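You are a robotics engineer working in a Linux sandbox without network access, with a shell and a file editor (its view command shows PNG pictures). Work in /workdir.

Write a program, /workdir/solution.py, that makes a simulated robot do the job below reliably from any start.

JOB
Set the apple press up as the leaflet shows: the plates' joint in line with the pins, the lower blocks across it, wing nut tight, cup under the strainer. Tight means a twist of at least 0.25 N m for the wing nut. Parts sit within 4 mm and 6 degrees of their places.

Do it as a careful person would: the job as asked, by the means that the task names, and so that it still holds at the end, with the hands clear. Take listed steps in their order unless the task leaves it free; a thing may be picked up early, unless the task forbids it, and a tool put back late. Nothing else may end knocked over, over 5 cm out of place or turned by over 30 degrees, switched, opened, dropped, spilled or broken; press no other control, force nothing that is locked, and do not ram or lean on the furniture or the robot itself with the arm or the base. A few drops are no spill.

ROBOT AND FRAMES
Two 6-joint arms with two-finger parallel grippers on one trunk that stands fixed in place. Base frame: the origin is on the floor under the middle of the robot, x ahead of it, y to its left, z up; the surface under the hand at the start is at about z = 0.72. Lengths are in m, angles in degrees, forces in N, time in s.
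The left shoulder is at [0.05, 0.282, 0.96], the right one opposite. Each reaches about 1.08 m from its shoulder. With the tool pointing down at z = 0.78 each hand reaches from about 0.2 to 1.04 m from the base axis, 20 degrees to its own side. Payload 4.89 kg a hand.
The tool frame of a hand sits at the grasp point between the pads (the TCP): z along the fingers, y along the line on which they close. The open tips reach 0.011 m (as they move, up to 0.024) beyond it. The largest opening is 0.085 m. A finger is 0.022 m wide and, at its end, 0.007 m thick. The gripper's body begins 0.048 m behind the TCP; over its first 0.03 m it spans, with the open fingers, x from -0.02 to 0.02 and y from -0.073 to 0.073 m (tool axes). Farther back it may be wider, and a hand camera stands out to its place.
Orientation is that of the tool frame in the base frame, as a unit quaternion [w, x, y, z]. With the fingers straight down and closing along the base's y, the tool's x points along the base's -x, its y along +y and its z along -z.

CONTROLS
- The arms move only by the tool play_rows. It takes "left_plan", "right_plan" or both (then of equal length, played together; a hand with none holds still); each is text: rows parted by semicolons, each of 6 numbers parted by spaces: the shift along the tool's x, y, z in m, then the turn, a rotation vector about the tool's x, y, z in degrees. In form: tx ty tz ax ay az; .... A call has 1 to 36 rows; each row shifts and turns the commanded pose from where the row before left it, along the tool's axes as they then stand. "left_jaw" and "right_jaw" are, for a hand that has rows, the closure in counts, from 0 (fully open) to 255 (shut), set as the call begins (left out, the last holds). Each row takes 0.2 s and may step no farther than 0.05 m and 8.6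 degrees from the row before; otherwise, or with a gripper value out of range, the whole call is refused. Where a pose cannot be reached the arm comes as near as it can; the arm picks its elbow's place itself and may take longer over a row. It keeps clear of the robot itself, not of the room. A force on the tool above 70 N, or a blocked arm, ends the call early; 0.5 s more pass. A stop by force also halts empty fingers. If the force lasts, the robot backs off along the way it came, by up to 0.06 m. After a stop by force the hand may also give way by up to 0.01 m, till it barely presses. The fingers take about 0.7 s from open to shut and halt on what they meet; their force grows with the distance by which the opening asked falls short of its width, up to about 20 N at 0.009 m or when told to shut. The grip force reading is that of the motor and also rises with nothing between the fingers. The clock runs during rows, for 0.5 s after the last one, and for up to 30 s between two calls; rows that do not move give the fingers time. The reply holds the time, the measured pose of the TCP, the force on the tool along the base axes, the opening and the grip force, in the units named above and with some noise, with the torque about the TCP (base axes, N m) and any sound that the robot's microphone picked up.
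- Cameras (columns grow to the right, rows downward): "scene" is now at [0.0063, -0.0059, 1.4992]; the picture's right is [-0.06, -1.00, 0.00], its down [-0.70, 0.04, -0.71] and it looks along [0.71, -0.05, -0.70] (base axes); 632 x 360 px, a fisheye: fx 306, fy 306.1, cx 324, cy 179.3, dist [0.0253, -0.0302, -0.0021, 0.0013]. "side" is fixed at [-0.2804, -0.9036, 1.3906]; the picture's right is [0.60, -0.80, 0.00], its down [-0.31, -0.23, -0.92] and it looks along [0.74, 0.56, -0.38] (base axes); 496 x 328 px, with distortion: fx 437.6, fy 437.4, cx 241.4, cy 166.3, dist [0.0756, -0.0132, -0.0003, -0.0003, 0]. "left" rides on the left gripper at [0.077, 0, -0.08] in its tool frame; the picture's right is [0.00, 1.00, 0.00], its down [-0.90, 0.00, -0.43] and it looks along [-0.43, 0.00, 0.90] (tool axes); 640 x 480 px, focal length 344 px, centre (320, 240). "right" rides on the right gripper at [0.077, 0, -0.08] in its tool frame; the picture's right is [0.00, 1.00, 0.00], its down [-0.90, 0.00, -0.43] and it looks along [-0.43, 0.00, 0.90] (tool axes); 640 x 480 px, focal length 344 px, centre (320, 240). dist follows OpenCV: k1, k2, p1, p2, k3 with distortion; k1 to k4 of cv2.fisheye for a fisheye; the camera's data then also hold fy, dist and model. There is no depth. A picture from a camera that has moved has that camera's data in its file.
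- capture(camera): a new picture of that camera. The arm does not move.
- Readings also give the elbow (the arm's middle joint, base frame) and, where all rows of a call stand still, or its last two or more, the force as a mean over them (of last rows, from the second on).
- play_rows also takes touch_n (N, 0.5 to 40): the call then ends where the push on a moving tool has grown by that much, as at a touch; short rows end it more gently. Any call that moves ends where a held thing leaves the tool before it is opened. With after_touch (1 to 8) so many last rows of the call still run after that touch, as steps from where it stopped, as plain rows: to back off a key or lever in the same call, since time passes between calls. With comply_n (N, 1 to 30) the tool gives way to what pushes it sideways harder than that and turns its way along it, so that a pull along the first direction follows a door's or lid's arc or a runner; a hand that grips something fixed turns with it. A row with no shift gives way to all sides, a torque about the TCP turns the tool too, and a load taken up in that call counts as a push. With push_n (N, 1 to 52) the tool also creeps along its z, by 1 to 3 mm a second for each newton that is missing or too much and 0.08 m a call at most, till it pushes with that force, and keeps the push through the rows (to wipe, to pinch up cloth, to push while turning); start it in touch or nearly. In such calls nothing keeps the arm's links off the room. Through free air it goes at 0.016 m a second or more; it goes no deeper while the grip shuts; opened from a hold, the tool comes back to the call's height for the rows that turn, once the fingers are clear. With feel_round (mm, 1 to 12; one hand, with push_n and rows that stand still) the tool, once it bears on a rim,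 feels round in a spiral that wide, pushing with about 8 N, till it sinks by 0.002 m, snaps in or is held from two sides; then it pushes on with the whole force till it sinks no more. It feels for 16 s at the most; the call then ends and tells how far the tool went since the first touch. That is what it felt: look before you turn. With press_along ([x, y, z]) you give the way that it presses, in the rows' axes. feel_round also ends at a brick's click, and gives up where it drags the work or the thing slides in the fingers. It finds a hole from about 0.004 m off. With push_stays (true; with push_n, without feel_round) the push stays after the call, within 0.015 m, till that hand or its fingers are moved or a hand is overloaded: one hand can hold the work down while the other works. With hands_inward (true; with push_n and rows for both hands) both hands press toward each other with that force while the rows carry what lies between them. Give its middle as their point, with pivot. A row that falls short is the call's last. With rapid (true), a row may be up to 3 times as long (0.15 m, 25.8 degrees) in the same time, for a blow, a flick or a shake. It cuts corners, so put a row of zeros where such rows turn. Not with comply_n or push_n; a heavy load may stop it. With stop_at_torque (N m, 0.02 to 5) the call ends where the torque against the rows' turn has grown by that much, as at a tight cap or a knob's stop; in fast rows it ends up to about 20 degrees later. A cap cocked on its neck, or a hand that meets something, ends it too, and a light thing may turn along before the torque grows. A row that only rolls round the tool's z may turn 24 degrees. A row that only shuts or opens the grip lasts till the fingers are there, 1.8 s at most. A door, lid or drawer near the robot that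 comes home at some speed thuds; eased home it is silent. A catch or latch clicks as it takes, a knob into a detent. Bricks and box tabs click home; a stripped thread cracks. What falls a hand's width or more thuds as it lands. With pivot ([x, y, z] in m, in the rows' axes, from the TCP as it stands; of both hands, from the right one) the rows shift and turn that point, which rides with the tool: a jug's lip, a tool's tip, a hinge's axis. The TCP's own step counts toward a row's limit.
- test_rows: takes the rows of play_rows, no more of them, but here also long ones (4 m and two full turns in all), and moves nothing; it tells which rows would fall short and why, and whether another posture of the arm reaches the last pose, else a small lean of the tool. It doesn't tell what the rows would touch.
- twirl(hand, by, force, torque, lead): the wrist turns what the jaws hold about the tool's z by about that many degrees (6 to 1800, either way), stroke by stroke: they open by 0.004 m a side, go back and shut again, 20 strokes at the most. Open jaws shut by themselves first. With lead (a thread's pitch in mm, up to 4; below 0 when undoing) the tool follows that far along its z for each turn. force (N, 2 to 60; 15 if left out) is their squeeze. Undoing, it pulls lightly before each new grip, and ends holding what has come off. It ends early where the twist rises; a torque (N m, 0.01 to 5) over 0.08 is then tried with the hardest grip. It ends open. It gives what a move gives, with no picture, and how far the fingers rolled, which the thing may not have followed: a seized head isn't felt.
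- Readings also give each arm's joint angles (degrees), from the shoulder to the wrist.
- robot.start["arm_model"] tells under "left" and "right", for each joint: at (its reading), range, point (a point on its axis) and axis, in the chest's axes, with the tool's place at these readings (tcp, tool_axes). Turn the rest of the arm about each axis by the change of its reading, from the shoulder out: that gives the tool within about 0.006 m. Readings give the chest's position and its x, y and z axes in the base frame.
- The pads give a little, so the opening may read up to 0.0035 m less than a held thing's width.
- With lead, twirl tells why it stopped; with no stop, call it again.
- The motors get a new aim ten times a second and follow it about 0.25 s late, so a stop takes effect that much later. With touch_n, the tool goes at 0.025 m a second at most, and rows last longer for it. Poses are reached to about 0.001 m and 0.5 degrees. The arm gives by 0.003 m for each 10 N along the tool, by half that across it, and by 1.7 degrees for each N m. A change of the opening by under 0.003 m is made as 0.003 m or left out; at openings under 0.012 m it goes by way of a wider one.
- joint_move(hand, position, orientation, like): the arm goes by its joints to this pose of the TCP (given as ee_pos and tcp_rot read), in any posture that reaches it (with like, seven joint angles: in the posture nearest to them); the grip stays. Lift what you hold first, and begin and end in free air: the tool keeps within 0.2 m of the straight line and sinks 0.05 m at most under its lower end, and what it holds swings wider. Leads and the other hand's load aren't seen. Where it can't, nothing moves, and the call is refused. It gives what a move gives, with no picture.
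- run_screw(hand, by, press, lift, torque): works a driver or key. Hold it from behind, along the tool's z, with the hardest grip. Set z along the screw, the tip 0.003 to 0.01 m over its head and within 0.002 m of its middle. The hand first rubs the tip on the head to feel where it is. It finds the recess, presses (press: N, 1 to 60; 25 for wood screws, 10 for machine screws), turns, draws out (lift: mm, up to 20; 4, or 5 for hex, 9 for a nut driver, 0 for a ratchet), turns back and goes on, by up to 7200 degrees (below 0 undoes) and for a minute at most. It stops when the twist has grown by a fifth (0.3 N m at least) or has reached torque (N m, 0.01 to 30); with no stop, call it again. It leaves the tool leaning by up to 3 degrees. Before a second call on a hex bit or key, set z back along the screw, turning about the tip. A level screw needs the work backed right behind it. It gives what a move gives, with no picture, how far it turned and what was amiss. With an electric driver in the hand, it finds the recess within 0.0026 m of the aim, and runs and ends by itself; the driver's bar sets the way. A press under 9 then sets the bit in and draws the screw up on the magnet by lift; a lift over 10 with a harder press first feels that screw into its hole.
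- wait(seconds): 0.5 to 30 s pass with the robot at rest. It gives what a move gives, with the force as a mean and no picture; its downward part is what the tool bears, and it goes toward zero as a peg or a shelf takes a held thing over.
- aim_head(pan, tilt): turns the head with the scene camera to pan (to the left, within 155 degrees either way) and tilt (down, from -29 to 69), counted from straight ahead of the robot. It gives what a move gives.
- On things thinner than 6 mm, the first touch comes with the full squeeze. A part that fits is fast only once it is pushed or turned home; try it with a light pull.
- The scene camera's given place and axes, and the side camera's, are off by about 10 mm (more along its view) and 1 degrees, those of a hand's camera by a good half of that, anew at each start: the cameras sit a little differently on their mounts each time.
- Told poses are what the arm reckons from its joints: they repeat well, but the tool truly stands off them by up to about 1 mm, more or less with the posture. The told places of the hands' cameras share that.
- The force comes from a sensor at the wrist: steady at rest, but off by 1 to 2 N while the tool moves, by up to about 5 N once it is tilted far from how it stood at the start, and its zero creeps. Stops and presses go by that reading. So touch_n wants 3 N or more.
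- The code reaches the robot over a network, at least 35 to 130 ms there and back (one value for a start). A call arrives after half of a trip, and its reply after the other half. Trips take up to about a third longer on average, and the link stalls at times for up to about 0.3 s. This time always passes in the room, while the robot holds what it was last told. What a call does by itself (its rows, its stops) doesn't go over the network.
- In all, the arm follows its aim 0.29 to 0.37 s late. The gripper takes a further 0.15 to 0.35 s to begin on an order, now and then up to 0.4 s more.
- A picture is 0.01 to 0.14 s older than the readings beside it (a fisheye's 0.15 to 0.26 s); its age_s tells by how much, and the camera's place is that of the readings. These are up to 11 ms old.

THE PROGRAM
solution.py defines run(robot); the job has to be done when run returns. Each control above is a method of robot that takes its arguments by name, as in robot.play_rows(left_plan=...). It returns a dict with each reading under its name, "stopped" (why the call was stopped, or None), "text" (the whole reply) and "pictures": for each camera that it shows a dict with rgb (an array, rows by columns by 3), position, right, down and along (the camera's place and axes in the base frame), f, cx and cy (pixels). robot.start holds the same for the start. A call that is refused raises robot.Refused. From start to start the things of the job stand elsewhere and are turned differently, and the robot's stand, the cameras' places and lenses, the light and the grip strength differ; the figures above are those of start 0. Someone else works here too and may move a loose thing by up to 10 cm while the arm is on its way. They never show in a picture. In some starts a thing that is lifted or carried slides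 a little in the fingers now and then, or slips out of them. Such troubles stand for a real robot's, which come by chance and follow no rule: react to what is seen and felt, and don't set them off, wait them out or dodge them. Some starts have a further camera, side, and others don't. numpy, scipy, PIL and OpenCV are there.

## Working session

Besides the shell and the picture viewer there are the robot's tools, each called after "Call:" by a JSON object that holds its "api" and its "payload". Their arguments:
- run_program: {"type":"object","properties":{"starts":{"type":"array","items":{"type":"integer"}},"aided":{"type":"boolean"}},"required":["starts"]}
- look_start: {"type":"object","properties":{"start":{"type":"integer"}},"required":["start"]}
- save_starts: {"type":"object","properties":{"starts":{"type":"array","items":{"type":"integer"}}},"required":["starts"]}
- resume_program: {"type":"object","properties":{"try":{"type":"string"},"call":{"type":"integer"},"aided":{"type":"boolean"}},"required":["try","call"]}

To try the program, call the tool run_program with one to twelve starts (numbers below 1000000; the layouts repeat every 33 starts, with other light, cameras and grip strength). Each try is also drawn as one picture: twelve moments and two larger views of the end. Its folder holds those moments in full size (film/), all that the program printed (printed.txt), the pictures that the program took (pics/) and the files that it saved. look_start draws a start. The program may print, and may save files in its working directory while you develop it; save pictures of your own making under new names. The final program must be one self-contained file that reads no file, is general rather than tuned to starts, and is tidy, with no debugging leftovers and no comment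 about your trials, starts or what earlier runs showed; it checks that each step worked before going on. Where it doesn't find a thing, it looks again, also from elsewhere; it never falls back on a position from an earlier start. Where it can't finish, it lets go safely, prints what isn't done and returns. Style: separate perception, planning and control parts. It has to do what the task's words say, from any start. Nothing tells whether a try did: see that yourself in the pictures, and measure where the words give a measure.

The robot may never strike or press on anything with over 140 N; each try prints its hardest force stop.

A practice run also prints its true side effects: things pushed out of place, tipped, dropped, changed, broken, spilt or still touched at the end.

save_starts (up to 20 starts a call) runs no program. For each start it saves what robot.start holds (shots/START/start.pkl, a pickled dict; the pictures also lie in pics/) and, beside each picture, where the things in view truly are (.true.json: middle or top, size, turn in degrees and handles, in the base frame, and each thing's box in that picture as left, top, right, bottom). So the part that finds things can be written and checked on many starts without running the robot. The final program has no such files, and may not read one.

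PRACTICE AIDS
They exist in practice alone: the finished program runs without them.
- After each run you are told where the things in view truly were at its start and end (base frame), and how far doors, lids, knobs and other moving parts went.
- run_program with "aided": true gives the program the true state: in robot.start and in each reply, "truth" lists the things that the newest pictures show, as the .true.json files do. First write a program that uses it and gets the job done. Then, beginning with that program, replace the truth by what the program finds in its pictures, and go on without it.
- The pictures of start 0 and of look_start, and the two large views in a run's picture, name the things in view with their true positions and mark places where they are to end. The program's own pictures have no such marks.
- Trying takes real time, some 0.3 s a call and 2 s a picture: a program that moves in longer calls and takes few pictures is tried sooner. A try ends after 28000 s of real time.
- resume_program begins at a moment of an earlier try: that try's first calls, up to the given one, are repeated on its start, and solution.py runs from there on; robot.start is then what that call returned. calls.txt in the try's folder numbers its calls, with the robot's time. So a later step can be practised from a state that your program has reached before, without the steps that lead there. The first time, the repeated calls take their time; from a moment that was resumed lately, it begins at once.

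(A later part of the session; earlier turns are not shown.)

```bash
cd /workdir; cat src/j_handling.py src/k_job.py; cat recorder.py
```

```text
# =============================================================================
# Control: handling the parts
# =============================================================================

TIGHT = 0.45  # N m, well over what counts as tight
FAINT = 0.2  # a fit with less support shows nothing
SNUG = 0.7  # the share of the job's tolerance within which a part is left alone
PROBES = 0.0011 * np.array([(0, 0), (0, -1), (1, 0), (-1, 0), (0, 1), (1, -1), (-1, -1), (1, 1), (-1, 1)])


class Handler:
    """Takes, places and turns the parts."""

    def __init__(self, scout):
        self.scout, self.scene, self.planner = scout, scout.scene, scout.planner

    def transfer(self, plan, seats):
        """Carries out a plan. Whatever happens, the hand ends up empty and off the table."""
        arm, part = plan.arm, plan.part
        self.take(plan)
        try:
            arm.move([shifted(arm.aim, z=LIFT)], step=0.015)
            self.bring(plan, seats if plan.seat.final else [plan.seat])
        except Mishap:
            if arm.holding:
                with suppress(Mishap):
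                    self.bring(plan, self.planner.landings(arm, part.kind))
            raise
        finally:
            if part.at is None:
                part.lose(arm.tool[:3, 3])
                self.let_go(arm)

    def take(self, plan):
        """Grips a part, and notes how it lies in the hand."""
        arm, part = plan.arm, plan.part
        self.scout.go(arm, shifted(plan.source @ plan.hold.tool, z=HOVER), plan.hold.gap)
        self.scout.recheck(arm, part)
        if not self.planner.still_free(plan):
            raise Mishap(f"something has been put beside the {part.kind}")
        grasp = variant_like(part.at, plan.source, PERIODS.get(part.kind, 0)) @ plan.hold.tool
        part.lose()
        arm.move([shifted(grasp, z=0.045)])
        arm.correct(shifted(grasp, z=0.04))
        arm.feel([grasp])
        off = (inverse(arm.tool) @ grasp)[:3, 3]
        if length(off) > 0.0025 or not arm.grip(plan.hold.width):
            self.scene.refuted.append((part.kind, plan.source))
            arm.set_gap(max(plan.hold.gap, arm.gap + RELEASE))
            arm.move([shifted(arm.aim, z=HOVER)], step=0.02)
            raise Mishap(f"the {part.kind} was not in the fingers")
        plan.held = plan.gripped = pose(off * (1, 0, 1)) @ inverse(plan.hold.tool)

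    def let_go(self, arm):
        """Empties a hand and raises it. What is still in the fingers is first lowered till it rests on something."""
        arm.holding = 0.0
        arm.link.rest()
        if arm.gap > 0.002 and arm.read("grip_force") > 10:
            arm.feel([at_height(arm.aim, self.scene.floor + 0.015)], step=0.005)
        arm.set_gap(arm.gap + RELEASE)
        arm.feel([shifted(arm.aim, z=max(self.scene.floor + 0.12 - arm.aim[2, 3], 0.02))], 8, 0.01)

    def bring(self, plan, seats):
        """Sets a held part on one of some seats. Where it does not go in, it is tried a little to each side."""
        arm, kind = plan.arm, plan.part.kind
        if plan.seat not in seats and not self.planner.reroute(plan, seats):
            raise Mishap(f"there is no place for the {kind}")
        for tries, probe in enumerate(PROBES):
            self.approach(plan)
            seen = self.inspect(plan, closely=tries > 0 or kind == "pin")
            if seen.support > FAINT:
                plan.held = inverse(arm.tool) @ seen.at @ pose((*probe, 0))
            if (seen.support <= FAINT and plan.seat.final) or not self.planner.reroute(plan, seats):
                raise Mishap(f"the {kind} has shifted too far in the fingers")
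            self.approach(plan)
            if self.lower(plan):
                return self.leave(plan)
        raise Mishap(f"{plan.seat.name} does not go in")

    def inspect(self, plan, closely):
        """Looks how a part lies in the fingers. Where it matters or the part has slid, the other hand looks too."""
        arm, kind, views = plan.arm, plan.part.kind, [plan.arm.look()]
        seen = sight_held(views, kind, plan.gripped, plan.hold.contact, self.scene.bodies())
        if plan.seat.final and (closely or seen.moved):
            try:
                views += self.scout.second_view(arm.partner, views[0], (SHAPES[kind], arm.tool @ plan.gripped))
            finally:
                self.scout.park(arm.partner)
        return sight_held(views, kind, plan.gripped, plan.hold.contact, self.scene.bodies()) if views[1:] else seen

    def approach(self, plan):
        """Takes a held part to the start of its way."""
        arm, entry = plan.arm, plan.route(self.scene.press)[0]
        near = length((entry - arm.aim)[:3, 3]) < 0.02 and length(turn_of(inverse(arm.aim) @ entry)) < 20
        path = [entry] if near else self.planner.travel(arm, arm.aim, entry, arm.gap, plan.part, plan.held)
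        if path is None:
            raise Mishap(f"there is no way on with the {plan.part.kind}")
        arm.move(path)

    def lower(self, plan):
        """Feels a held part along its way onto its seat. Returns whether it got there; if not, the hand backs out."""
        arm, seat, seated = plan.arm, plan.seat, False
        *way, end = plan.route(self.scene.press)
        below, passed = shifted(end, z=0 if seat.slack else -0.004), way[:1]
        try:
            arm.correct(way[0])
            for station in way[1:]:
                if arm.feel([station]):
                    break
                passed.append(station)
            else:
                arm.correct(way[-1])
                arm.feel([below], step=0.002)
            seated = length((arm.tool - end)[:3, 3]) < seat.leeway and (not seat.stroke or self.engage(plan))
            if seated and seat.threaded and arm.tool[2, 3] > end[2, 3] + 0.003:
                arm.feel([below], 12, 0.002)
        finally:
            if not seated:
                arm.move(passed[::-1], step=0.01)
        return seated

    def engage(self, plan):
        """Starts the held nut on its thread. Returns whether it withstands a light pull."""
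        arm, tool = plan.arm, inverse(plan.held)
        start = shifted(plan.goal, z=arm.tool[2, 3] - (plan.goal @ tool)[2, 3] - 0.001)
        arm.play([start @ upright(yaw=-angle) @ tool for angle in np.linspace(0, plan.seat.stroke, 11)])
        turned, height = arm.aim, arm.tool[2, 3]
        arm.play([shifted(turned, z=0.003)] * 4)
        holds = arm.tool[2, 3] - height < 0.0012
        arm.play([shifted(turned, z=0.001)] * 2 if holds else arm.rows_through([shifted(turned, z=0.01)], 0.005))
        return holds

    def leave(self, plan):
        """Lets go of a part, looks how it sits, and sets it right if it is a little off."""
        part, seat, press = plan.part, plan.seat, self.scene.press
        self.release(plan)
        for _ in range(2):
            if seat.final and not seat.threaded and SNUG < seat.miss(press, part.at) < 2.6 and lean_of(part.at) < 6:
                self.adjust(plan)
                self.release(plan)
        if seat.final and seat.miss(press, part.at) > 1:
            part.fell_from = part.at[:3, 3]
            raise Mishap(f"{seat.name} does not sit as it should")
        part.seat, part.fell_from = seat if seat.final else None, None
        if lean_of(part.at) > 20:
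            part.lose(part.at[:3, 3])

    def release(self, plan):
        """Opens the hand and draws back. Notes the pose at which the part is then seen, or else was felt."""
        arm, part, seat, press = plan.arm, plan.part, plan.seat, self.scene.press
        arm.set_gap(arm.gap + RELEASE)
        arm.move(plan.way_out(press, arm.aim), step=0.015)
        part.at = felt = plan.goal @ upright(yaw=-seat.stroke)
        if seat.stroke:
            return
        views, context = [arm.look()], self.scene.bodies(part)
        sighted = sight_threaded if seat.threaded else sight_resting
        seen = sighted(views, part.kind, felt, context)
        if seat.final and (seen.support <= FAINT or seat.miss(press, seen.at) > (1 if seat.threaded else 0.9 * SNUG)):
            views += self.scout.second_view(arm, views[0], part.body, part)
            seen = sighted(views, part.kind, felt, context)
        if seen.support > FAINT:
            part.at = seen.at
            return
        part.lose(felt[:3, 3])
        self.scout.search(part, [felt])
        if part.at is None:
            part.at = felt
        elif not (seat.final and seat.miss(press, part.at) < 1):
            raise Mishap(f"the {part.kind} has not stayed where it was put")

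    def adjust(self, plan):
        """Takes a part once more where it rests, and shifts it onto its seat."""
        arm, part, end = plan.arm, plan.part, plan.route(self.scene.press)[-1]
        off = variant_like(part.at, plan.goal, plan.seat.period) @ inverse(plan.goal)
        way_in = [off @ tool for tool in (*plan.way_out(self.scene.press, end)[::-1], end)]
        self.scout.go(arm, way_in[0], plan.hold.width + RELEASE)
        part.lose()
        if not arm.feel(way_in[1:]) and arm.grip(plan.hold.width):
            arm.feel([shifted(arm.aim, z=0.003), shifted(end, z=0.003)], 8, 0.002)
            arm.feel([shifted(arm.aim, z=-0.007)], step=0.002)

    def drag(self, part):
        """Presses on a part with shut fingers and drags it to where a hand can take it."""
        found = self.planner.drag(part)
        if found is None:
            part.lose()
            raise Mishap(f"there is no way to take the {part.kind}")
        arm, tool, way = found
        self.scout.go(arm, shifted(tool, z=HOVER), 0.0)
        self.scout.recheck(arm, part)
        part.lose()
        arm.move([shifted(tool, z=0.01)], step=0.015)
        if arm.feel([shifted(tool, z=-0.012)], step=0.002):
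            pressed = shifted(arm.aim, z=-0.003)
            arm.feel([pressed, shifted(pressed, *way)], 25)
        arm.move([shifted(arm.aim, z=HOVER)], step=0.015)
        part.last = part.last + way

    def tighten(self, nut):
        """Cranks the nut down by its wings with shut fingers, and makes sure that it is home and tight."""
        scene, arms = self.scene, sorted(self.scout.arms, key=lambda arm: apart(arm.aim, nut.at))
        crank = next(filter(None, (self.planner.crank(arm, nut) for arm in arms)), None)
        if crank is None:
            raise Mishap("no arm can go round the nut")
        arm = crank.arm
        self.scout.go(arm, crank.tool(0, 0.045), 0.0)
        arm.set_gap(0.0)
        if arm.feel([crank.tool(0)]):
            arm.move([crank.tool(0, 0.045)], step=0.015)
            nut.at = nut.at @ upright(yaw=60)
            raise Mishap("the fingers met the nut from above")
        turned, tight = 0.0, False
        while not tight and turned < crank.travel + 720:
            if arm.play([crank.tool(turned + angle) for angle in range(20, 241, 20)], touch_n=7):
                turned, tight = self.wrench(crank, turned + 120 + wrapped(crank.turn(arm.tool) - turned - 120))
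            else:
                turned += 240
        arm.move([crank.tool(turned - 25)], step=0.005)
        arm.move([crank.tool(turned - 25, 0.06)], step=0.015)
        if not tight:
            nut.lose(nut.at[:3, 3])
            raise Mishap("the nut turns without end")
        nut.at = crank.nut_at(turned)
        if nut.at[2, 3] > scene.floor + NUT_HOME + 0.0035:
            raise Mishap("the nut has jammed before it is home")

    @staticmethod
    def wrench(crank, turned):
        """Turns on in small steps from where the nut resists. Returns how far it came, and whether the nut is tight."""
        arm = crank.arm
        arm.play([crank.tool(turned - 10)] * 5)
        slack = arm.twist(crank.centre)
        for _ in range(24):
            turned += 5
            arm.play([crank.tool(turned)] * 4)
            if arm.twist(crank.centre) - slack > TIGHT:
                return turned, True
        return turned, False
# =============================================================================
# The job
# =============================================================================

PATIENCE = 14  # how many attempts in a row may bring the job no further


class Job:
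    """Follows the leaflet's steps, and after a mishap goes on from what is then found."""

    def __init__(self, scout):
        self.scout, self.scene, self.planner, self.handler = scout, scout.scene, scout.planner, Handler(scout)
        self.nut = next(part for part in self.scene.parts if part.kind == "nut")
        self.tight = False

    def empty(self, seats):
        return [seat for seat in seats if all(part.seat is not seat for part in self.scene.parts)]

    def undone(self):
        """What remains to be done, in words."""
        seats = [f"{seat.name} is not in place" for step in STEPS for seat in self.empty(step)]
        return seats + ([] if self.tight else ["the wing nut is not tight"])

    def work(self):
        least, stalled = len(self.undone()), 0
        while self.undone() and stalled < PATIENCE:
            try:
                self.advance()
            except Mishap as mishap:
                print(f"Trying again: {mishap}.")
            least, stalled = (len(self.undone()), 0) if len(self.undone()) < least else (least, stalled + 1)

    def advance(self):
        """Does the next thing: finds a part, tightens the nut, or brings a part to its seat or nearer to it."""
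        if self.nut.seat and not self.tight:
            self.handler.tighten(self.nut)
            self.tight = True
            return
        seats = next(filter(None, map(self.empty, STEPS)))
        if self.find(seats):
            return
        parts = self.scene.loose(seats[0].kind)
        if not parts:
            raise Hopeless(f"no {seats[0].kind} was found")
        parts = [part for part in parts if part.fallen] or parts
        if plan := self.planner.next_carry(parts, seats):
            self.handler.transfer(plan, seats)
        else:
            self.handler.drag(parts[0])

    def find(self, seats):
        """Looks for the missing parts, hardest for one that some seats need. Returns whether that changed what sits."""
        scene, kind, before = self.scene, seats[0].kind, self.undone()
        for part in scene.missing():
            while part.at is None and part.searches < (3 if part.kind == kind and not scene.loose(kind) else 1):
                views = self.scout.search(part, [scene.press @ seat.at for seat in seats if part.kind == kind])
                if part.fallen:
                    scene.check_stack(views)
        for part in scene.loose(kind):
            fitting = [seat for seat in self.empty(seats) if not seat.stroke and seat.miss(scene.press, part.at) < SNUG]
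            part.seat = next(iter(fitting), None)
        return self.undone() != before

    def stand_clear(self):
        for arm in self.scout.arms:
            with suppress(Mishap):
                if arm.holding:
                    self.handler.let_go(arm)
                self.scout.park(arm)


def run(robot):
    job = None
    try:
        job = Job(Scout(Link(robot)))
        job.scout.take_stock()
        job.work()
    except Exception as trouble:
        print(f"Giving up: {trouble}.")
    if job is not None:
        job.stand_clear()
    undone = ["nothing has been set up"] if job is None else job.undone()
    print(f"Not done: {'; '.join(undone)}." if undone else "The press is set up.")
# ---- development recorder ----
import pickle as _pickle, time as _time, traceback as _tb, builtins as _bi, random as _random
_LIMIT, _AGAIN, _DROPS, _SKEW, _UNTIL, _TIP, _ONLY = 1500, 12, 0, 0, None, 0, None
class _Recorder:
    def __init__(s, robot):
        s.robot, s.start, s.Refused, s.log, s.truth = robot, robot.start, robot.Refused, [], None
        s.keep('start', {}, robot.start)
    def keep(s, name, args, reply):
        r = dict(reply)
        r['pictures'] = {c: {**p, 'rgb': cv2.imencode('.png', p['rgb'], [cv2.IMWRITE_PNG_COMPRESSION, 1])[1]} for c, p in (reply.get('pictures') or {}).items()}
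        s.log.append((name, args, r))
    def __getattr__(s, name):
        def call(**args):
            if len(s.log) > _LIMIT: raise _Abort('dev abort')
            try:
                reply = getattr(s.robot, name)(**args)
            except s.Refused as e:
                s.log.append((name, args, {'refused': str(e)})); raise
            s.keep(name, args, reply)
            return reply
        return call
class _Abort(BaseException): pass
_run = run
def run(robot):
    rec = _Recorder(robot); t0 = _time.time(); again = []; events = []; out = open('debug.txt', 'w'); G = globals(); state = {}
    def note(*a): _bi.print(f'[{len(rec.log)-1}]', *a, file=out, flush=True)
    def say(*a):
        note(*a); _bi.print(f'[{len(rec.log)-1}]', *a)
        if str(a[0]).startswith('Giving'): note(_tb.format_exc())
        if str(a[0]).startswith('Trying'):
            again.append(1)
            if len(again) >= _AGAIN + 2 * _DROPS + 6 * _TIP: raise _Abort('dev abort')
    G['print'] = say
    def parts(scene): return [(p.kind, p.at, p.last, p.seat and p.seat.name) for p in scene.parts]
    def wrap(owner, name, before, after=None):
        old = owner[name] if isinstance(owner, dict) else getattr(owner, name)
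        def new(*a, **k):
            e = dict(what=name, call=len(rec.log) - 1, parts=parts(state['scene']) if 'scene' in state else None, **before(*a, **k)); events.append(e)
            r = old(*a, **k)
            e['end'], e['after'] = len(rec.log) - 1, parts(state['scene']) if 'scene' in state else None
            if isinstance(r, (np.ndarray, bool, np.bool_)): e['result'] = r
            if isinstance(r, Sighting): e['result'], e['support'], e['colour'] = r.at, r.support, r.colour
            if after:
                try: after(e, r, *a, **k)
                except Exception as x: note('note failed', name, repr(x))
            return r
        owner.__setitem__(name, new) if isinstance(owner, dict) else setattr(owner, name, new)
    look = Arm.look
    def indexed(self):
        view = look(self); view.index = len(rec.log) - 1; return view
    Arm.look = indexed
    mm = lambda v: (np.asarray(v) * 1e3).round(1)
    def dev(a, b): d = inverse(a) @ b; return f'{mm(d[:3, 3])} {turn_of(d).round(1)}'
    def local(at): d = inverse(state['scene'].press) @ at; return f'{mm(d[:3, 3]).round()} {turn_of(d).round()}'
    wrap(Scout, 'take_stock', lambda self: state.update(scene=self.scene, arms=self.arms) or {}, lambda e, r, self: note('missing', [p.kind for p in self.scene.missing()]))
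    wrap(G, 'calibrate_by_press', lambda views, press: {}, lambda e, r, views, press: note('calibrated', len(views), round(r[1].support, 2), r[1].values.round(2)))
    wrap(G, 'sight_held', lambda views, kind, held, contact, *a: dict(index=views[0].index, views=[v.index for v in views], kind=kind, held=held, contact=contact),
         lambda e, r, views, kind, held, *a: note('   held', len(views), r.moved, round(r.support, 2), dev(views[0].tool @ held, r.at)))
    wrap(G, 'anchor', lambda view, *a: dict(index=view.index, before=view.camera), lambda e, r, *a: e.update(drift=r.lens.drift) or note('   anchor', dev(e['before'], r.camera)))
    wrap(Handler, 'take', lambda self, plan: note('plan', plan.arm.hand, plan.seat.name, round(plan.cost, 2), 'lean', round(180 - lean_of(plan.hold.tool)), 'cramped' * plan.hold.cramped, local(plan.source))
         or dict(kind=plan.part.kind, hand=plan.arm.hand, source=plan.source, tool=plan.hold.tool, seat=plan.seat.name))
    wrap(Handler, 'lower', lambda self, plan: dict(kind=plan.part.kind, goal=plan.goal, held=plan.held, seat=plan.seat.name),
         lambda e, r, self, plan: note('   lower', plan.seat.name, r, mm((plan.arm.tool - plan.route(self.scene.press)[-1])[:3, 3])))
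    wrap(Handler, 'release', lambda self, plan: dict(kind=plan.part.kind, goal=plan.goal, held=plan.held, stroke=plan.seat.stroke, seat=plan.seat.name),
         lambda e, r, self, plan: e.update(result=plan.part.at) or note('   sits', state.pop('support', None), dev(plan.goal, plan.part.at), 'miss', round(plan.seat.miss(self.scene.press, plan.part.at), 2)))
    for name in ('sight_resting', 'sight_threaded'):
        def keep(*a, _old=G[name], **k):
            r = _old(*a, **k); state['support'] = round(r.support, 2); return r
        G[name] = keep
    wrap(Handler, 'adjust', lambda self, plan: say('Adjusting', plan.seat.name, dev(plan.goal, plan.part.at)) or {})
    wrap(Handler, 'drag', lambda self, part: say('Dragging', part.kind, local(part.at)) or {})
    wrap(Handler, 'let_go', lambda self, arm: note('let go', round(arm.gap, 4), local(arm.tool)) or {})
    wrench = Handler.wrench
    def wrenched(crank, turned):
        r = wrench(crank, turned); note('wrench', round(turned), r, 'of', round(crank.travel)); return r
    Handler.wrench = staticmethod(wrenched)
    wrap(Scout, 'search', lambda self, part, *a: dict(kind=part.kind, fallen=part.fallen),
         lambda e, r, self, part, *a: note('search', part.kind, part.fallen, [v.index for v in r], None if part.at is None else local(part.at)))
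    wrap(Scout, 'examine', lambda self, part: dict(kind=part.kind, found=part.at), lambda e, r, self, part: note('   examine', local(e['found']), [v.index for v in r], None if part.at is None else local(part.at)))
    wrap(Scene, 'detect', lambda self, views, area, doubted=(), guesses=(): dict(guesses=guesses, refuted=list(self.refuted), views=[v.index for v in views], area=(area.frame, area.size, area.cell), doubted=[self.parts.index(p) for p in doubted], fell=[p.fell_from for p in self.parts], fallen=[p.fallen for p in self.parts]))
    rng = _random.Random(int(sum(robot.start['left_ee_pos']) * 1e6))
    take, advance, play = Handler.take, Job.advance, Arm.play
    def skewed(self, plan):
        take(self, plan); state['drop'] = None
        if rng.random() < _SKEW:
            values = (rng.uniform(-2, 2), 0, rng.uniform(-1, 3), 0, rng.uniform(-15, 15), 0)
            plan.held = plan.gripped = nudged(plan.held, values, carry(plan.held, plan.hold.contact)); note('SKEW', np.round(values, 1))
        if state.get('drops', 0) < _DROPS and rng.random() < 0.3: state['drop'] = rng.randint(1, 24)
        if lean_of(plan.source) < 20 and state.get(plan.part.kind, 0) < _TIP:
            state[plan.part.kind] = state.get(plan.part.kind, 0) + 1; state['tip'] = plan.part.kind
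    def dropping(self, poses, gap=None, **options):
        if self.holding and state.get('tip'):
            kind, width, start = state.pop('tip'), self.holding, self.aim; up = shifted(start, z=0.09); out = bearing(start[:2, 3] - self.kinematics.base[:2])
            tilts = [pose(up[:3, 3], turn((*(a * heading(out - 90 + b)), 0)) @ up[:3, :3]) for a in {'strainer': (100, 90, 80, 70), 'pin': (20,)}.get(kind, (80, 70, 60)) for b in (0, 15, -15, 30, -30)]
            good = [t for t in tilts if np.isfinite(self.kinematics.solve(t[None])[0][0])]
            if good:
                tilt = good[0]; low = max(carry(tilt, gripper_cloud(0.085)[:, :3])[:, 2].min(), 0); low = min(low, (self.kinematics.solve(tilt[None])[2][0, :, 2] - 0.066).min())
                tilt = shifted(tilt, z=max(0.72 + 0.06 - low, -0.03)); up = shifted(up, z=max(tilt[2, 3] - up[2, 3], 0))
                play(self, self.rows_through([up, tilt], 0.02)); self.holding = 0.0; say('TIP', kind, local(self.tool)); play(self, [self.aim] * 4, min(width + 0.025, 0.085))
                play(self, self.rows_through([at_height(start, tilt[2, 3] + 0.03)], 0.02), 0.0); self.holding = width
                return play(self, [self.aim] * 2, 0.0)
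        if not self.holding or not state.get('drop') or options: return play(self, poses, gap, **options)
        if len(poses) < state['drop']:
            state['drop'] -= len(poses); return play(self, poses, gap)
        k, width, self.holding = state['drop'], self.holding, 0.0; state['drop'] = None; state['drops'] = state.get('drops', 0) + 1
        play(self, poses[:k]); say('DROP', local(self.tool)); play(self, [self.aim] * 3, min(width + 0.025, 0.085)); self.holding = width
        return play(self, [self.aim] * 6, 0.0)
    if _ONLY: STEPS[:] = [step for step in STEPS if step[0].kind in _ONLY]; Handler.tighten = lambda self, nut: None
    def advancing(self):
        if _UNTIL and not any(self.empty(step) for step in STEPS[:_UNTIL]): raise _Abort
        advance(self)
    Handler.take, Job.advance, Arm.play = skewed, advancing, dropping
    try:
        _run(rec)
    except _Abort:
        _bi.print('ABORT')
    except Exception as e:
        _bi.print(_tb.format_exc(), file=out); _bi.print('CRASH', repr(e))
    finally:
        _pickle.dump(rec.log, open('log.pkl', 'wb'))
        if 'scene' in state:
            _pickle.dump(dict(events=events, press=state['scene'].press, leaflet=state['scene'].leaflet,
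                              lenses={a.hand: (a.lens.mount, a.lens.drift, a.lens.white) for a in state['arms']}), open('events.pkl', 'wb'))
        note('wall', round(_time.time() - t0), 'cpu', round(_time.process_time())); out.close()
```

```bash
cd /workdir; cat dev.py; for r in 1 3; do echo == $r; cut -c1-170 runs/028_start$r/debug.txt; done
```

```text
import numpy; numpy.set_printoptions(suppress=True,linewidth=200)
import glob,pickle,sys,json,time
exec(''.join(open(f).read() for f in sorted(glob.glob('/workdir/src/*.py'))))
def loadv(run,n,hand,mount=np.eye(4),white=None,gap=.0852):
    d=pickle.load(open(f'/workdir/runs/{run}/{n}.pkl','rb'))
    return View(d['pic'],Lens(mount,white),d.get('gap',gap))
def overlay(view,traces,sc=2,crop=None,g=.7):
    im=(255*(view.rgb/255.)**g).astype(np.uint8)[:,:,::-1]
    im=cv2.resize(im,None,fx=sc,fy=sc,interpolation=cv2.INTER_CUBIC)
    P=[]
    for t in traces:
        if t.view is not view or not len(t.points): continue
        _,w=t.matches(np.zeros(len(t.points)),1.2)
        for p,ww,o in zip(t.pixels,w,t.outline):
            q=((p+.5)*sc-.5).round().astype(int); P.append(q)
            cv2.circle(im,tuple(map(int,q)),1,(0,255,0) if ww>.4 else ((255,0,255) if o else (255,255,0)),-1)
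    if crop is not None and (P or len(crop)==4):
        c=(np.min(P,0)+np.max(P,0))//2 if len(crop)==2 else np.array(crop[2:])*sc
        x=int(np.clip(c[0]-crop[0]//2,0,im.shape[1]-crop[0])); y=int(np.clip(c[1]-crop[1]//2,0,im.shape[0]-crop[1]))
        im=im[y:y+crop[1],x:x+crop[0]]
    return im[::-1,::-1]
def grid(ims,cols,out,sc=1):
    ims=list(ims)
    while len(ims)%cols: ims.append(ims[0]*0)
    g=np.vstack([np.hstack(ims[i:i+cols]) for i in range(0,len(ims),cols)])
    if sc!=1:g=cv2.resize(g,None,fx=sc,fy=sc,interpolation=cv2.INTER_CUBIC if sc>1 else cv2.INTER_AREA)
    cv2.imwrite(out,g)
def edge_report(views,stage,x,context=(),span=5,bi=None):
    """per-edge offsets (mm) that would suit the pictures: (level, z)"""
    rows={}
    for v in views:
        cam,bodies=stage(x,v); im=v.image
        others=[b for b in v.fingers() if not any(b[0] is s for s,_ in bodies)]
        for k,b in enumerate(bodies):
            if bi is not None and k not in bi: continue
            t=Trace(v,im,cam,b,[*bodies,*context,*others],span)
            if not len(t.points): continue
            M=inverse(cam)@b[1]
            for (si,ej) in set(map(tuple,t.source)):
                m=(t.source==(si,ej)).all(1); sol=b[0][si]; P=t.points
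                if isinstance(sol,Round):
                    d1=np.c_[unit(P[:,:2]-sol.at),np.zeros(len(P))]; d2=np.tile([0,0,1.],(len(P),1)); 
                    lab=f'r={length(P[m][0,:2]-sol.at)*1e3:.1f} z={P[m][0,2]*1e3:.1f}' if ej<len(sol.rims) else 'flank'
                    key=(si,lab)
                else:
                    e=sol.rims[ej]; tg=e[1][0]
                    d1=np.tile([tg[1],-tg[0],0] if abs(tg[2])<.5 else [1,0,0.],(len(P),1)); d2=np.tile([0,0,1.] if abs(tg[2])<.5 else [0,1.,0],(len(P),1))
                    key=(si,f'{(e[0].mean(0)*1e3).round(1)}'+(' vert' if abs(tg[2])>.5 else ''))
                J=np.array([((v.pixels(carry(M,P+1e-3*d))-t.pixels)*t.normals).sum(1) for d in (d1,d2)]).T
                rows.setdefault(key,[]).append((J[m],t.steps[m],t.strengths[m]))
    for key in sorted(rows):
        J,S,W=(np.vstack(c) for c in zip(*rows[key])); d=np.zeros(2)
        if len(J)<12: continue
        for w in np.geomspace(span/2,.7,12):
            L=W*np.exp(-.5*((S-(J@d)[:,None])/w)**2); b=L.argmax(1); i=np.arange(len(J)); wt=L[i,b]
            H=(J.T*wt)@J+np.eye(2)*.5; d=np.linalg.solve(H,(J.T*wt)@S[i,b])
        print(int(key[0]),key[1],'n',len(J),'d',d.round(2),'sd',np.sqrt(np.diag(np.linalg.inv(H))).round(2),'sup',wt.mean().round(2))
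KIND={'basket pin':'pin','half plate':'plate','oak block':'block','iron pressure disc':'disc','brass washer':'washer','little strainer':'strainer','green enamel cup':'cup','wing nut':'nut','pin holder':'holder','leaflet':'leaflet'}
def true_pose(t):
    k=KIND[t['name']]; T=upright(*t['centre'][:2],t['foot_top_z'][0],t['yaw'])
    return k,(T@upright(0,-.0325) if k=='plate' else T)
def truth_of(s):
    T={}
    for f in glob.glob(f'/workdir/shots/{s}/pics/*.true.json'):
        for t in json.load(open(f))['things']: T[(t['name'],tuple(t['centre']))]=t
    return [true_pose(t) for t in T.values()]
def startv(s,h):
    d=pickle.load(open(f'/workdir/shots/{s}/start.pkl','rb')); return View(d['pictures'][h],Lens(),d.get(h+'_finger_gap'))
class Diverged(BaseException): pass
def load_log(run):
    d=sorted(glob.glob(f'/workdir/runs/{run}*'))[0]
    return pickle.load(open(d+'/log.pkl','rb'))
def thaw(r):
    r=dict(r); r['pictures']={c:{**p,'rgb':cv2.imdecode(p['rgb'],1)} for c,p in r['pictures'].items()}; return r
class Replay:
    class Refused(Exception): pass
    def __init__(s,run,until=None):
        s.log=load_log(run); s.i=0; s.start=thaw(s.log[0][2]); s.until=until or len(s.log)
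    def __getattr__(s,name):
        def call(**a):
            s.i+=1
            if s.i>=s.until: raise Diverged('end')
            n,args,r=s.log[s.i]
            if n!=name: raise Diverged(f'{s.i}: {name} instead of {n}')
            if 'refused' in r: raise s.Refused(r['refused'])
            return thaw(r)
        return call
def log_views(log,lenses=None):
    """(index, view, truth) of all hand pictures"""
    lenses=lenses or {h:Lens() for h in ('left','right','scene')}; last=log[0][2]; out=[]
    for i,(n,a,r) in enumerate(log):
        if n=='capture':
            h=a['camera']; v=View(thaw(r)['pictures'][h],lenses[h],last.get(h+'_finger_gap')); v.hand=h; v.index=i; v.truth=r.get('truth'); out.append(v)
        elif 'refused' not in r: last=r
    return out,lenses
class Fake:
    """a robot without a world, to try plans"""
    class Refused(Exception): pass
    def __init__(s,st):
        s.start=pickle.load(open(f'/workdir/shots/{st}/start.pkl','rb')); s.r=dict(s.start); s.rows=0; s.calls=0
    def play_rows(s,**a):
        s.r=dict(s.r); s.calls+=1
        for h in ('left','right'):
            if h+'_plan' in a:
                T=pose(s.r[h+'_ee_pos'],Rotation.from_quat(np.roll(s.r[h+'_tcp_rot'],-1)).as_matrix())
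                for row in a[h+'_plan'].split(';'):
                    v=np.array(row.split(),float); assert length(v[:3])<=.05 and length(v[3:])<=8.6; T=T@pose(v[:3],v[3:]); s.rows+=1
                s.r[h+'_ee_pos']=T[:3,3]; s.r[h+'_tcp_rot']=np.roll(Rotation.from_matrix(T[:3,:3]).as_quat(),1)
                if h+'_jaw' in a: s.r[h+'_finger_gap']=.085-a[h+'_jaw']*.000333
        return s.r
    def wait(s,**a): return s.r
    def capture(s,camera): return s.start
def true_parts(views):
    """latest truth of each thing over views"""
    T={}
    for v in views:
        for t in v.truth or []:
            if t['name'] in KIND: T[(t['name'],tuple(np.round(t['centre'],3)))]=t
    return [true_pose(t) for t in T.values()]
def err_of(kind,at,truth):
    c=[T for k,T in truth if k==kind]
    if not c: return None
    T=min(c,key=lambda T:length(T[:3,3]-at[:3,3]))
    return np.r_[(at[:3,3]-T[:3,3])*1e3,wrapped(yaw_of(at)-yaw_of(T),PERIODS[kind]) if kind in PERIODS else 0]
def stock_offline(run,until=None):
    """redo take_stock's perception on the logged views"""
    L=load_log(run)[:until]; V,lenses=log_views(L); 
    _,press=find_press([View(thaw(L[0][2])['pictures']['scene'],lenses['scene'])]); sc=Scene(press)
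    hands=list(dict.fromkeys(v.hand for v in V if v.hand!='scene')); views=[]
    for i,h in enumerate(hands):
        own=[v for v in V if v.hand==h]
        class A: lens=lenses[h]; hand=h
        class S: scene=sc
        p=Scout.calibrate(S,A,own)
        if i: lenses[h].drift=sc.press@inverse(p); print('drift',((p[:3,3]-sc.press[:3,3])*1e3).round(2),round(yaw_of(lenses[h].drift),2))
        else: sc.press=p
        views+=own
    return sc,views,[v for v in V if v.hand=='scene'],true_parts(V)
def crop_at(view,point,traces=(),half=40,sc=4):
    p=view.pixels(carry(inverse(view.camera),point))
    return overlay(view,traces,sc,(2*half*sc,2*half*sc,int(p[0]),int(p[1])))
def show_fit(views,kind,at,context=(),half=40,sc=4):
    out=[]
    for v in views:
        b=(SHAPES[kind],at); t=Trace(v,v.image,v.camera,b,[b,*context,*v.fingers()],2.5)
        out.append(crop_at(v,carry(at,middle_of(SHAPES[kind])),[t],half,sc))
    return out
def calibrated_views(run):
    L=load_log(run)
    import io,contextlib
    n=int([l for l in open(sorted(glob.glob(f'/workdir/runs/{run}*'))[0]+'/printed.txt') if l.split()[1:2] in(['left'],['right'])][1].split()[0][1:-1])+1
    with contextlib.redirect_stdout(io.StringIO()): sc,views,ov,truth=stock_offline(run,n)
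    V,_=log_views(L,{**{v.hand:v.lens for v in views},'scene':ov[0].lens})
    return sc,{v.index:v for v in V},L
class Run:
    def __init__(s,run):
        s.dir=sorted(glob.glob(f'/workdir/runs/{run}*'))[0]; s.name=s.dir.split('/')[-1]; s.log=pickle.load(open(s.dir+'/log.pkl','rb'))
        d=pickle.load(open(s.dir+'/events.pkl','rb')); s.events,s.press,s.leaflet=d['events'],d['press'],d['leaflet']
        s.lenses={h:Lens(*v) for h,v in d['lenses'].items()}; s.lenses['scene']=Lens()
    def view(s,i):
        n,a,r=s.log[i]; h=a['camera']; last=next(x[2] for x in s.log[i::-1] if x[0]!='capture' and 'refused' not in x[2])
        v=View(thaw(r)['pictures'][h],s.lenses[h],last.get(h+'_finger_gap')); v.hand,v.index,v.truth=h,i,r.get('truth'); return v
    def scene(s,parts):
        S=Scene(s.press); S.leaflet=s.leaflet; seats={x.name:x for st in STEPS for x in st}
        for p,(k,at,last,seat) in zip(S.parts,parts): p.kind,p.at,p.last,p.seat=k,at,last,seats.get(seat)
        return S
    def of(s,what): return [e for e in s.events if e['what']==what]
NAME={v:k for k,v in KIND.items()}
def true_near(view,kind,point):
    c=[t for t in view.truth or [] if t['name']==NAME[kind]]
    return min(c,key=lambda t:length(np.array(t['centre'])-point)) if c else None
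def planner_at(R,parts,call):
    class Rb: start=R.log[0][2]; Refused=Exception
    link=Link(Rb); link.reading=next(x[2] for x in R.log[call::-1] if x[0]!='capture' and 'refused' not in x[2])
    for a in link.arms: a.lens=R.lenses[a.hand]; a.aim=a.tool
    S=R.scene(parts); return S,Planner(S,link.arms),link.arms
def load_items(name='items'):
    items=pickle.load(open(f'/workdir/tmp/{name}.pkl','rb')); seats={x.name:x for st in STEPS for x in st}
    for it in items:
        v=it['view']=View(it['pic'],Lens(*it['lens']),it['gap']); v.truth,v.hand=it['truth'],it['hand']
        S=it['scene']=Scene(it['press']); S.leaflet=it['leaflet']
        for p,(k,at,last,seat) in zip(S.parts,it['parts']): p.at,p.last,p.seat=at,last,seats.get(seat)
    return items
== 1
[30] calibrated 6 0.79 [  4.86  -4.56 -14.54  -0.49   0.49   0.53   3.09  -0.48  -0.    -0.09]
[55] calibrated 6 0.78 [-6.87 -1.14  0.26 -0.37 -0.58 -0.34 -0.61 -0.14 -0.57  2.04]
[55] missing []
[55] plan left the wing nut 0.33 lean 0  [  32. -201.   -0.] [ 0. -0. 58.]
[66] TIP nut [  32. -201.  183.] [-48.  88.  26.]
[69] let go 0.0 [  33. -201.  212.] [-86. 158.   0.]
[72] Trying again: the part has slipped out of the fingers.
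[82]    anchor [-0.1 -1.3 -1.6] [ 0.  -0.   0.1]
[85]    anchor [ 1.5 -0.5 -1.2] [0.  0.1 0.2]
[85]    examine [ 115. -129.   15.] [ 73. -73. -93.] [82, 85] [ 116. -130.   14.] [ 74. -75. -92.]
[85] search nut True [75, 78, 82, 85] [ 116. -130.   14.] [ 74. -75. -92.]
[85] Dragging nut [ 116. -130.   14.] [ 74. -75. -92.]
[85] Trying again: there is no way to take the nut.
[94]    anchor [-0.2 -1.2 -1.6] [-0.  -0.1  0.1]
[97]    anchor [ 1.2 -0.2 -0.9] [0.1 0.1 0.2]
[97]    examine [ 116. -129.   16.] [ 76. -74. -94.] [94, 97] [ 116. -130.   14.] [ 73. -75. -92.]
[97] search nut True [88, 91, 94, 97] [ 116. -130.   14.] [ 73. -75. -92.]
[97] Dragging nut [ 116. -130.   14.] [ 73. -75. -92.]
[97] Trying again: there is no way to take the nut.
[106]    anchor [ 0.  -1.  -1.6] [-0.  -0.1  0.1]
[109]    anchor [ 1.5 -0.5 -1.5] [0.1 0.1 0.2]
[109]    examine [ 115. -129.   13.] [ 73. -73. -92.] [106, 109] [ 116. -130.   14.] [ 74. -75. -92.]
[109] search nut True [100, 103, 106, 109] [ 116. -130.   14.] [ 74. -75. -92.]
[109] Dragging nut [ 116. -130.   14.] [ 74. -75. -92.]
[109] Trying again: there is no way to take the nut.
[120]    anchor [ 0.1 -1.3 -1.7] [ 0.  -0.1  0.1]
[123]    anchor [ 1.2 -0.1 -0.5] [0.  0.1 0.2]
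[123]    examine [ 115. -128.   13.] [ 72. -73. -91.] [120, 123] [ 116. -130.   14.] [ 73. -75. -91.]
[123] search nut True [112, 117, 120, 123] [ 116. -130.   14.] [ 73. -75. -91.]
[123] Dragging nut [ 116. -130.   14.] [ 73. -75. -91.]
[123] Trying again: there is no way to take the nut.
[134]    anchor [ 0.1 -1.  -1.6] [ 0.  -0.   0.1]
[137]    anchor [ 1.2 -0.3 -1. ] [0.  0.1 0.2]
[137]    examine [ 115. -129.   13.] [ 71. -73. -90.] [134, 137] [ 116. -130.   14.] [ 73. -75. -91.]
[137] search nut True [126, 129, 134, 137] [ 116. -130.   14.] [ 73. -75. -91.]
[137] Dragging nut [ 116. -130.   14.] [ 73. -75. -91.]
[137] Trying again: there is no way to take the nut.
[146]    anchor [-0.1 -1.4 -1.6] [ 0.  -0.   0.1]
[149]    anchor [ 1.2 -0.2 -0.5] [0.  0.1 0.2]
[149]    examine [ 116. -130.   16.] [ 76. -74. -94.] [146, 149] [ 116. -130.   14.] [ 73. -75. -91.]
[149] search nut True [140, 143, 146, 149] [ 116. -130.   14.] [ 73. -75. -91.]
[149] Dragging nut [ 116. -130.   14.] [ 73. -75. -91.]
[149] Trying again: there is no way to take the nut.
[158]    anchor [-0.1 -1.2 -1.5] [ 0.  -0.1  0.1]
[161]    anchor [ 1.2 -0.5 -1.5] [0.1 0.1 0.2]
[161]    examine [ 116. -129.   16.] [ 76. -74. -94.] [158, 161] [ 116. -130.   14.] [ 74. -75. -92.]
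[161] search nut True [152, 155, 158, 161] [ 116. -130.   14.] [ 74. -75. -92.]
[161] Dragging nut [ 116. -130.   14.] [ 74. -75. -92.]
[161] Trying again: there is no way to take the nut.
[172]    anchor [ 0.  -1.2 -1.6] [-0.  -0.   0.1]
[175]    anchor [ 1.1 -0.1 -0.7] [0.  0.1 0.2]
[175]    examine [ 115. -129.   13.] [ 71. -74. -89.] [172, 175] [ 116. -130.   15.] [ 73. -75. -92.]
[175] search nut True [164, 167, 172, 175] [ 116. -130.   15.] [ 73. -75. -92.]
[175] Dragging nut [ 116. -130.   15.] [ 73. -75. -92.]
[175] Trying again: there is no way to take the nut.
[184]    anchor [ 0.  -1.  -1.5] [ 0.  -0.   0.1]
[187]    anchor [ 1.4 -0.7 -1.3] [0.1 0.1 0.1]
[187]    examine [ 115. -129.   14.] [ 73. -72. -92.] [184, 187] [ 116. -130.   14.] [ 74. -75. -92.]
[187] search nut True [178, 181, 184, 187] [ 116. -130.   14.] [ 74. -75. -92.]
[187] Dragging nut [ 116. -130.   14.] [ 74. -75. -92.]
[187] Trying again: there is no way to take the nut.
[198]    anchor [-0.  -1.1 -1.7] [ 0.  -0.1  0.1]
[201]    anchor [ 1.1 -0.4 -0.5] [0.1 0.1 0.2]
[201]    examine [ 115. -128.   13.] [ 72. -72. -92.] [198, 201] [ 116. -130.   15.] [ 73. -75. -91.]
[201] search nut True [192, 195, 198, 201] [ 116. -130.   15.] [ 73. -75. -91.]
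[201] Dragging nut [ 116. -130.   15.] [ 73. -75. -91.]
[201] Trying again: there is no way to take the nut.
[212]    anchor [-0.1 -1.  -1.7] [ 0.  -0.   0.1]
[215]    anchor [ 1.1 -0.  -0.7] [0.  0.1 0.2]
[215]    examine [ 116. -129.   16.] [ 76. -74. -94.] [212, 215] [ 116. -130.   14.] [ 73. -75. -91.]
[215] search nut True [204, 207, 212, 215] [ 116. -130.   14.] [ 73. -75. -91.]
[215] Dragging nut [ 116. -130.   14.] [ 73. -75. -91.]
[215] Trying again: there is no way to take the nut.
[224]    anchor [ 0.  -1.4 -1.5] [-0.  -0.   0.1]
[227]    anchor [ 1.2 -0.1 -0.6] [0.  0.1 0.2]
[227]    examine [ 116. -129.   16.] [ 76. -74. -94.] [224, 227] [ 116. -130.   15.] [ 73. -75. -91.]
[227] search nut True [218, 221, 224, 227] [ 116. -130.   15.] [ 73. -75. -91.]
[227] Dragging nut [ 116. -130.   15.] [ 73. -75. -91.]
[227] Trying again: there is no way to take the nut.
[238]    anchor [ 0.1 -1.1 -1.6] [-0.  -0.   0.1]
[241]    anchor [ 1.  -0.4 -0.9] [0.1 0.1 0.2]
[241]    examine [ 116. -129.   16.] [ 76. -74. -94.] [238, 241] [ 116. -130.   15.] [ 73. -75. -91.]
[241] search nut True [230, 233, 238, 241] [ 116. -130.   15.] [ 73. -75. -91.]
[241] Dragging nut [ 116. -130.   15.] [ 73. -75. -91.]
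[241] Trying again: there is no way to take the nut.
[245] Not done: the wing nut is not in place; the strainer is not in place; the cup is not in place; the wing nut is not tight.
[245] wall 1388 cpu 635
== 3
[30] calibrated 6 0.72 [ 1.33 -5.27 -3.37  0.19  0.29 -0.45  3.58 -1.63  1.08 -0.04]
[61] calibrated 6 0.78 [ 2.12 -0.95  6.46 -0.19 -0.01 -0.25  5.01 -1.25 -1.8   0.06]
[61] missing []
[61] plan right the wing nut 0.94 lean 20  [ 336. -206.    0.] [  0.  -0. 137.]
[72] TIP nut [ 338. -206.  248.] [-88.  25.  57.]
[75] let go 0.0 [ 338. -204.  278.] [-161.   63.   27.]
[78] Trying again: the part has slipped out of the fingers.
[98]    anchor [0. 0. 0.] [0. 0. 0.]
[103]    anchor [0. 0. 0.] [0. 0. 0.]
[103]    examine [ 643. -165.   14.] [ 24. 101.  96.] [98, 103] [ 642. -165.   14.] [ 24. 102.  93.]
[103] search nut True [83, 86, 89, 92, 95, 98, 103] [ 642. -165.   14.] [ 24. 102.  93.]
[103] plan right the nut on a free spot 4.28 lean 35 cramped [ 642. -165.   14.] [-90.  21. -45.]
[118]    held 1 False 0.67 [-0.2  0.3  0.1] [ 0.4  0.6 -0.2]
[125]    lower the nut on a free spot True [-0.   0.   0.3]
[129]    sits 0.86 [ 0.4  0.2 -0.3] [-0.  -0.   0.4] miss 0.14
[129] plan left the wing nut 0.89 lean 20  [-230. -210.   -0.] [ 0. -0. 45.]
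[144] TIP nut [-232. -210.  258.] [-28.  87.  71.]
[147] let go 0.0 [-232. -209.  287.] [-61. 151.   9.]
[150] Trying again: the part has slipped out of the fingers.
[163]    anchor [ 0.4 -0.1  0.1] [ 0.   0.1 -0. ]
[166]    anchor [0. 0. 0.] [0. 0. 0.]
[166]    examine [-449. -127.   16.] [ -12. -116. -114.] [163, 166] [-449. -127.   14.] [ -10. -117. -116.]
[166] search nut True [155, 158, 163, 166] [-449. -127.   14.] [ -10. -117. -116.]
[166] plan left the nut on a free spot 4.45 lean 40 cramped [-449. -127.   14.] [-90.   8.  17.]
[178]    held 1 True 0.7 [-1.  -5.3  0.7] [-2.9  0.4  0.1]
[185]    lower the nut on a free spot True [-0.  -0.2  0.3]
[189]    sits 0.84 [-0.1  3.  -0.4] [0.  0.  1.5] miss 0.75
[189] plan left the wing nut 0.75 lean 20  [-232. -178.   -0.] [ 0.  0. 32.]
[201]    held 1 False 0.58 [0.4 0.  1.7] [-0.  -0.1 -0. ]
[211]    lower the wing nut True [ 0.8  3.2 -2.1]
[213]    sits 0.17 [0. 0. 0.] [  0.   0. -70.] miss 0.0
[213] plan right the strainer 1.36 lean 0  [413. -15.  -1.] [-0. -0. 45.]
[226] TIP strainer [412. -15. 265.] [-38.  90. 108.]
[229] let go 0.0 [412. -15. 295.] [  69. -166.   -1.]
[232] Trying again: the part has slipped out of the fingers.
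[241]    anchor [-0.1  0.6  0.4] [-0. -0.  0.]
[244]    anchor [-0.6 -0.1  0.3] [ 0.  -0.1  0.1]
[244]    examine [302. 158.  -0.] [-0. -0. 90.] [241, 244] [303. 159.  -1.] [-0.  0. 90.]
[244] search strainer True [235, 238, 241, 244] [303. 159.  -1.] [-0.  0. 90.]
[244] plan right the strainer 1.72 lean 20  [303. 159.  -1.] [-0. -0. 75.]
[253] TIP strainer [302. 156. 305.] [-43.  85. 139.]
[256] let go 0.0 [302. 156. 334.] [-99. 130.  17.]
[259] Trying again: the part has slipped out of the fingers.
[259] Trying again: the right arm has no way there.
[259] Trying again: the right arm has no way there.
[259] Trying again: the right arm has no way there.
[259] Giving up: no strainer was found.
[259] Traceback (most recent call last):
  File "solution.py", line 2504, in run
    job.work()
    ~~~~~~~~^^
  File "solution.py", line 2455, in work
    self.advance()
    ~~~~~~~~~~~~^^
  File "solution.py", line 2623, in advancing
    advance(self)
    ~~~~~~~^^^^^^
  File "solution.py", line 2471, in advance
    raise Hopeless(f"no {seats[0].kind} was found")
<run_path>.Hopeless: no strainer was found

[259] Not done: the strainer is not in place; the cup is not in place.
[259] wall 703 cpu 170
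```

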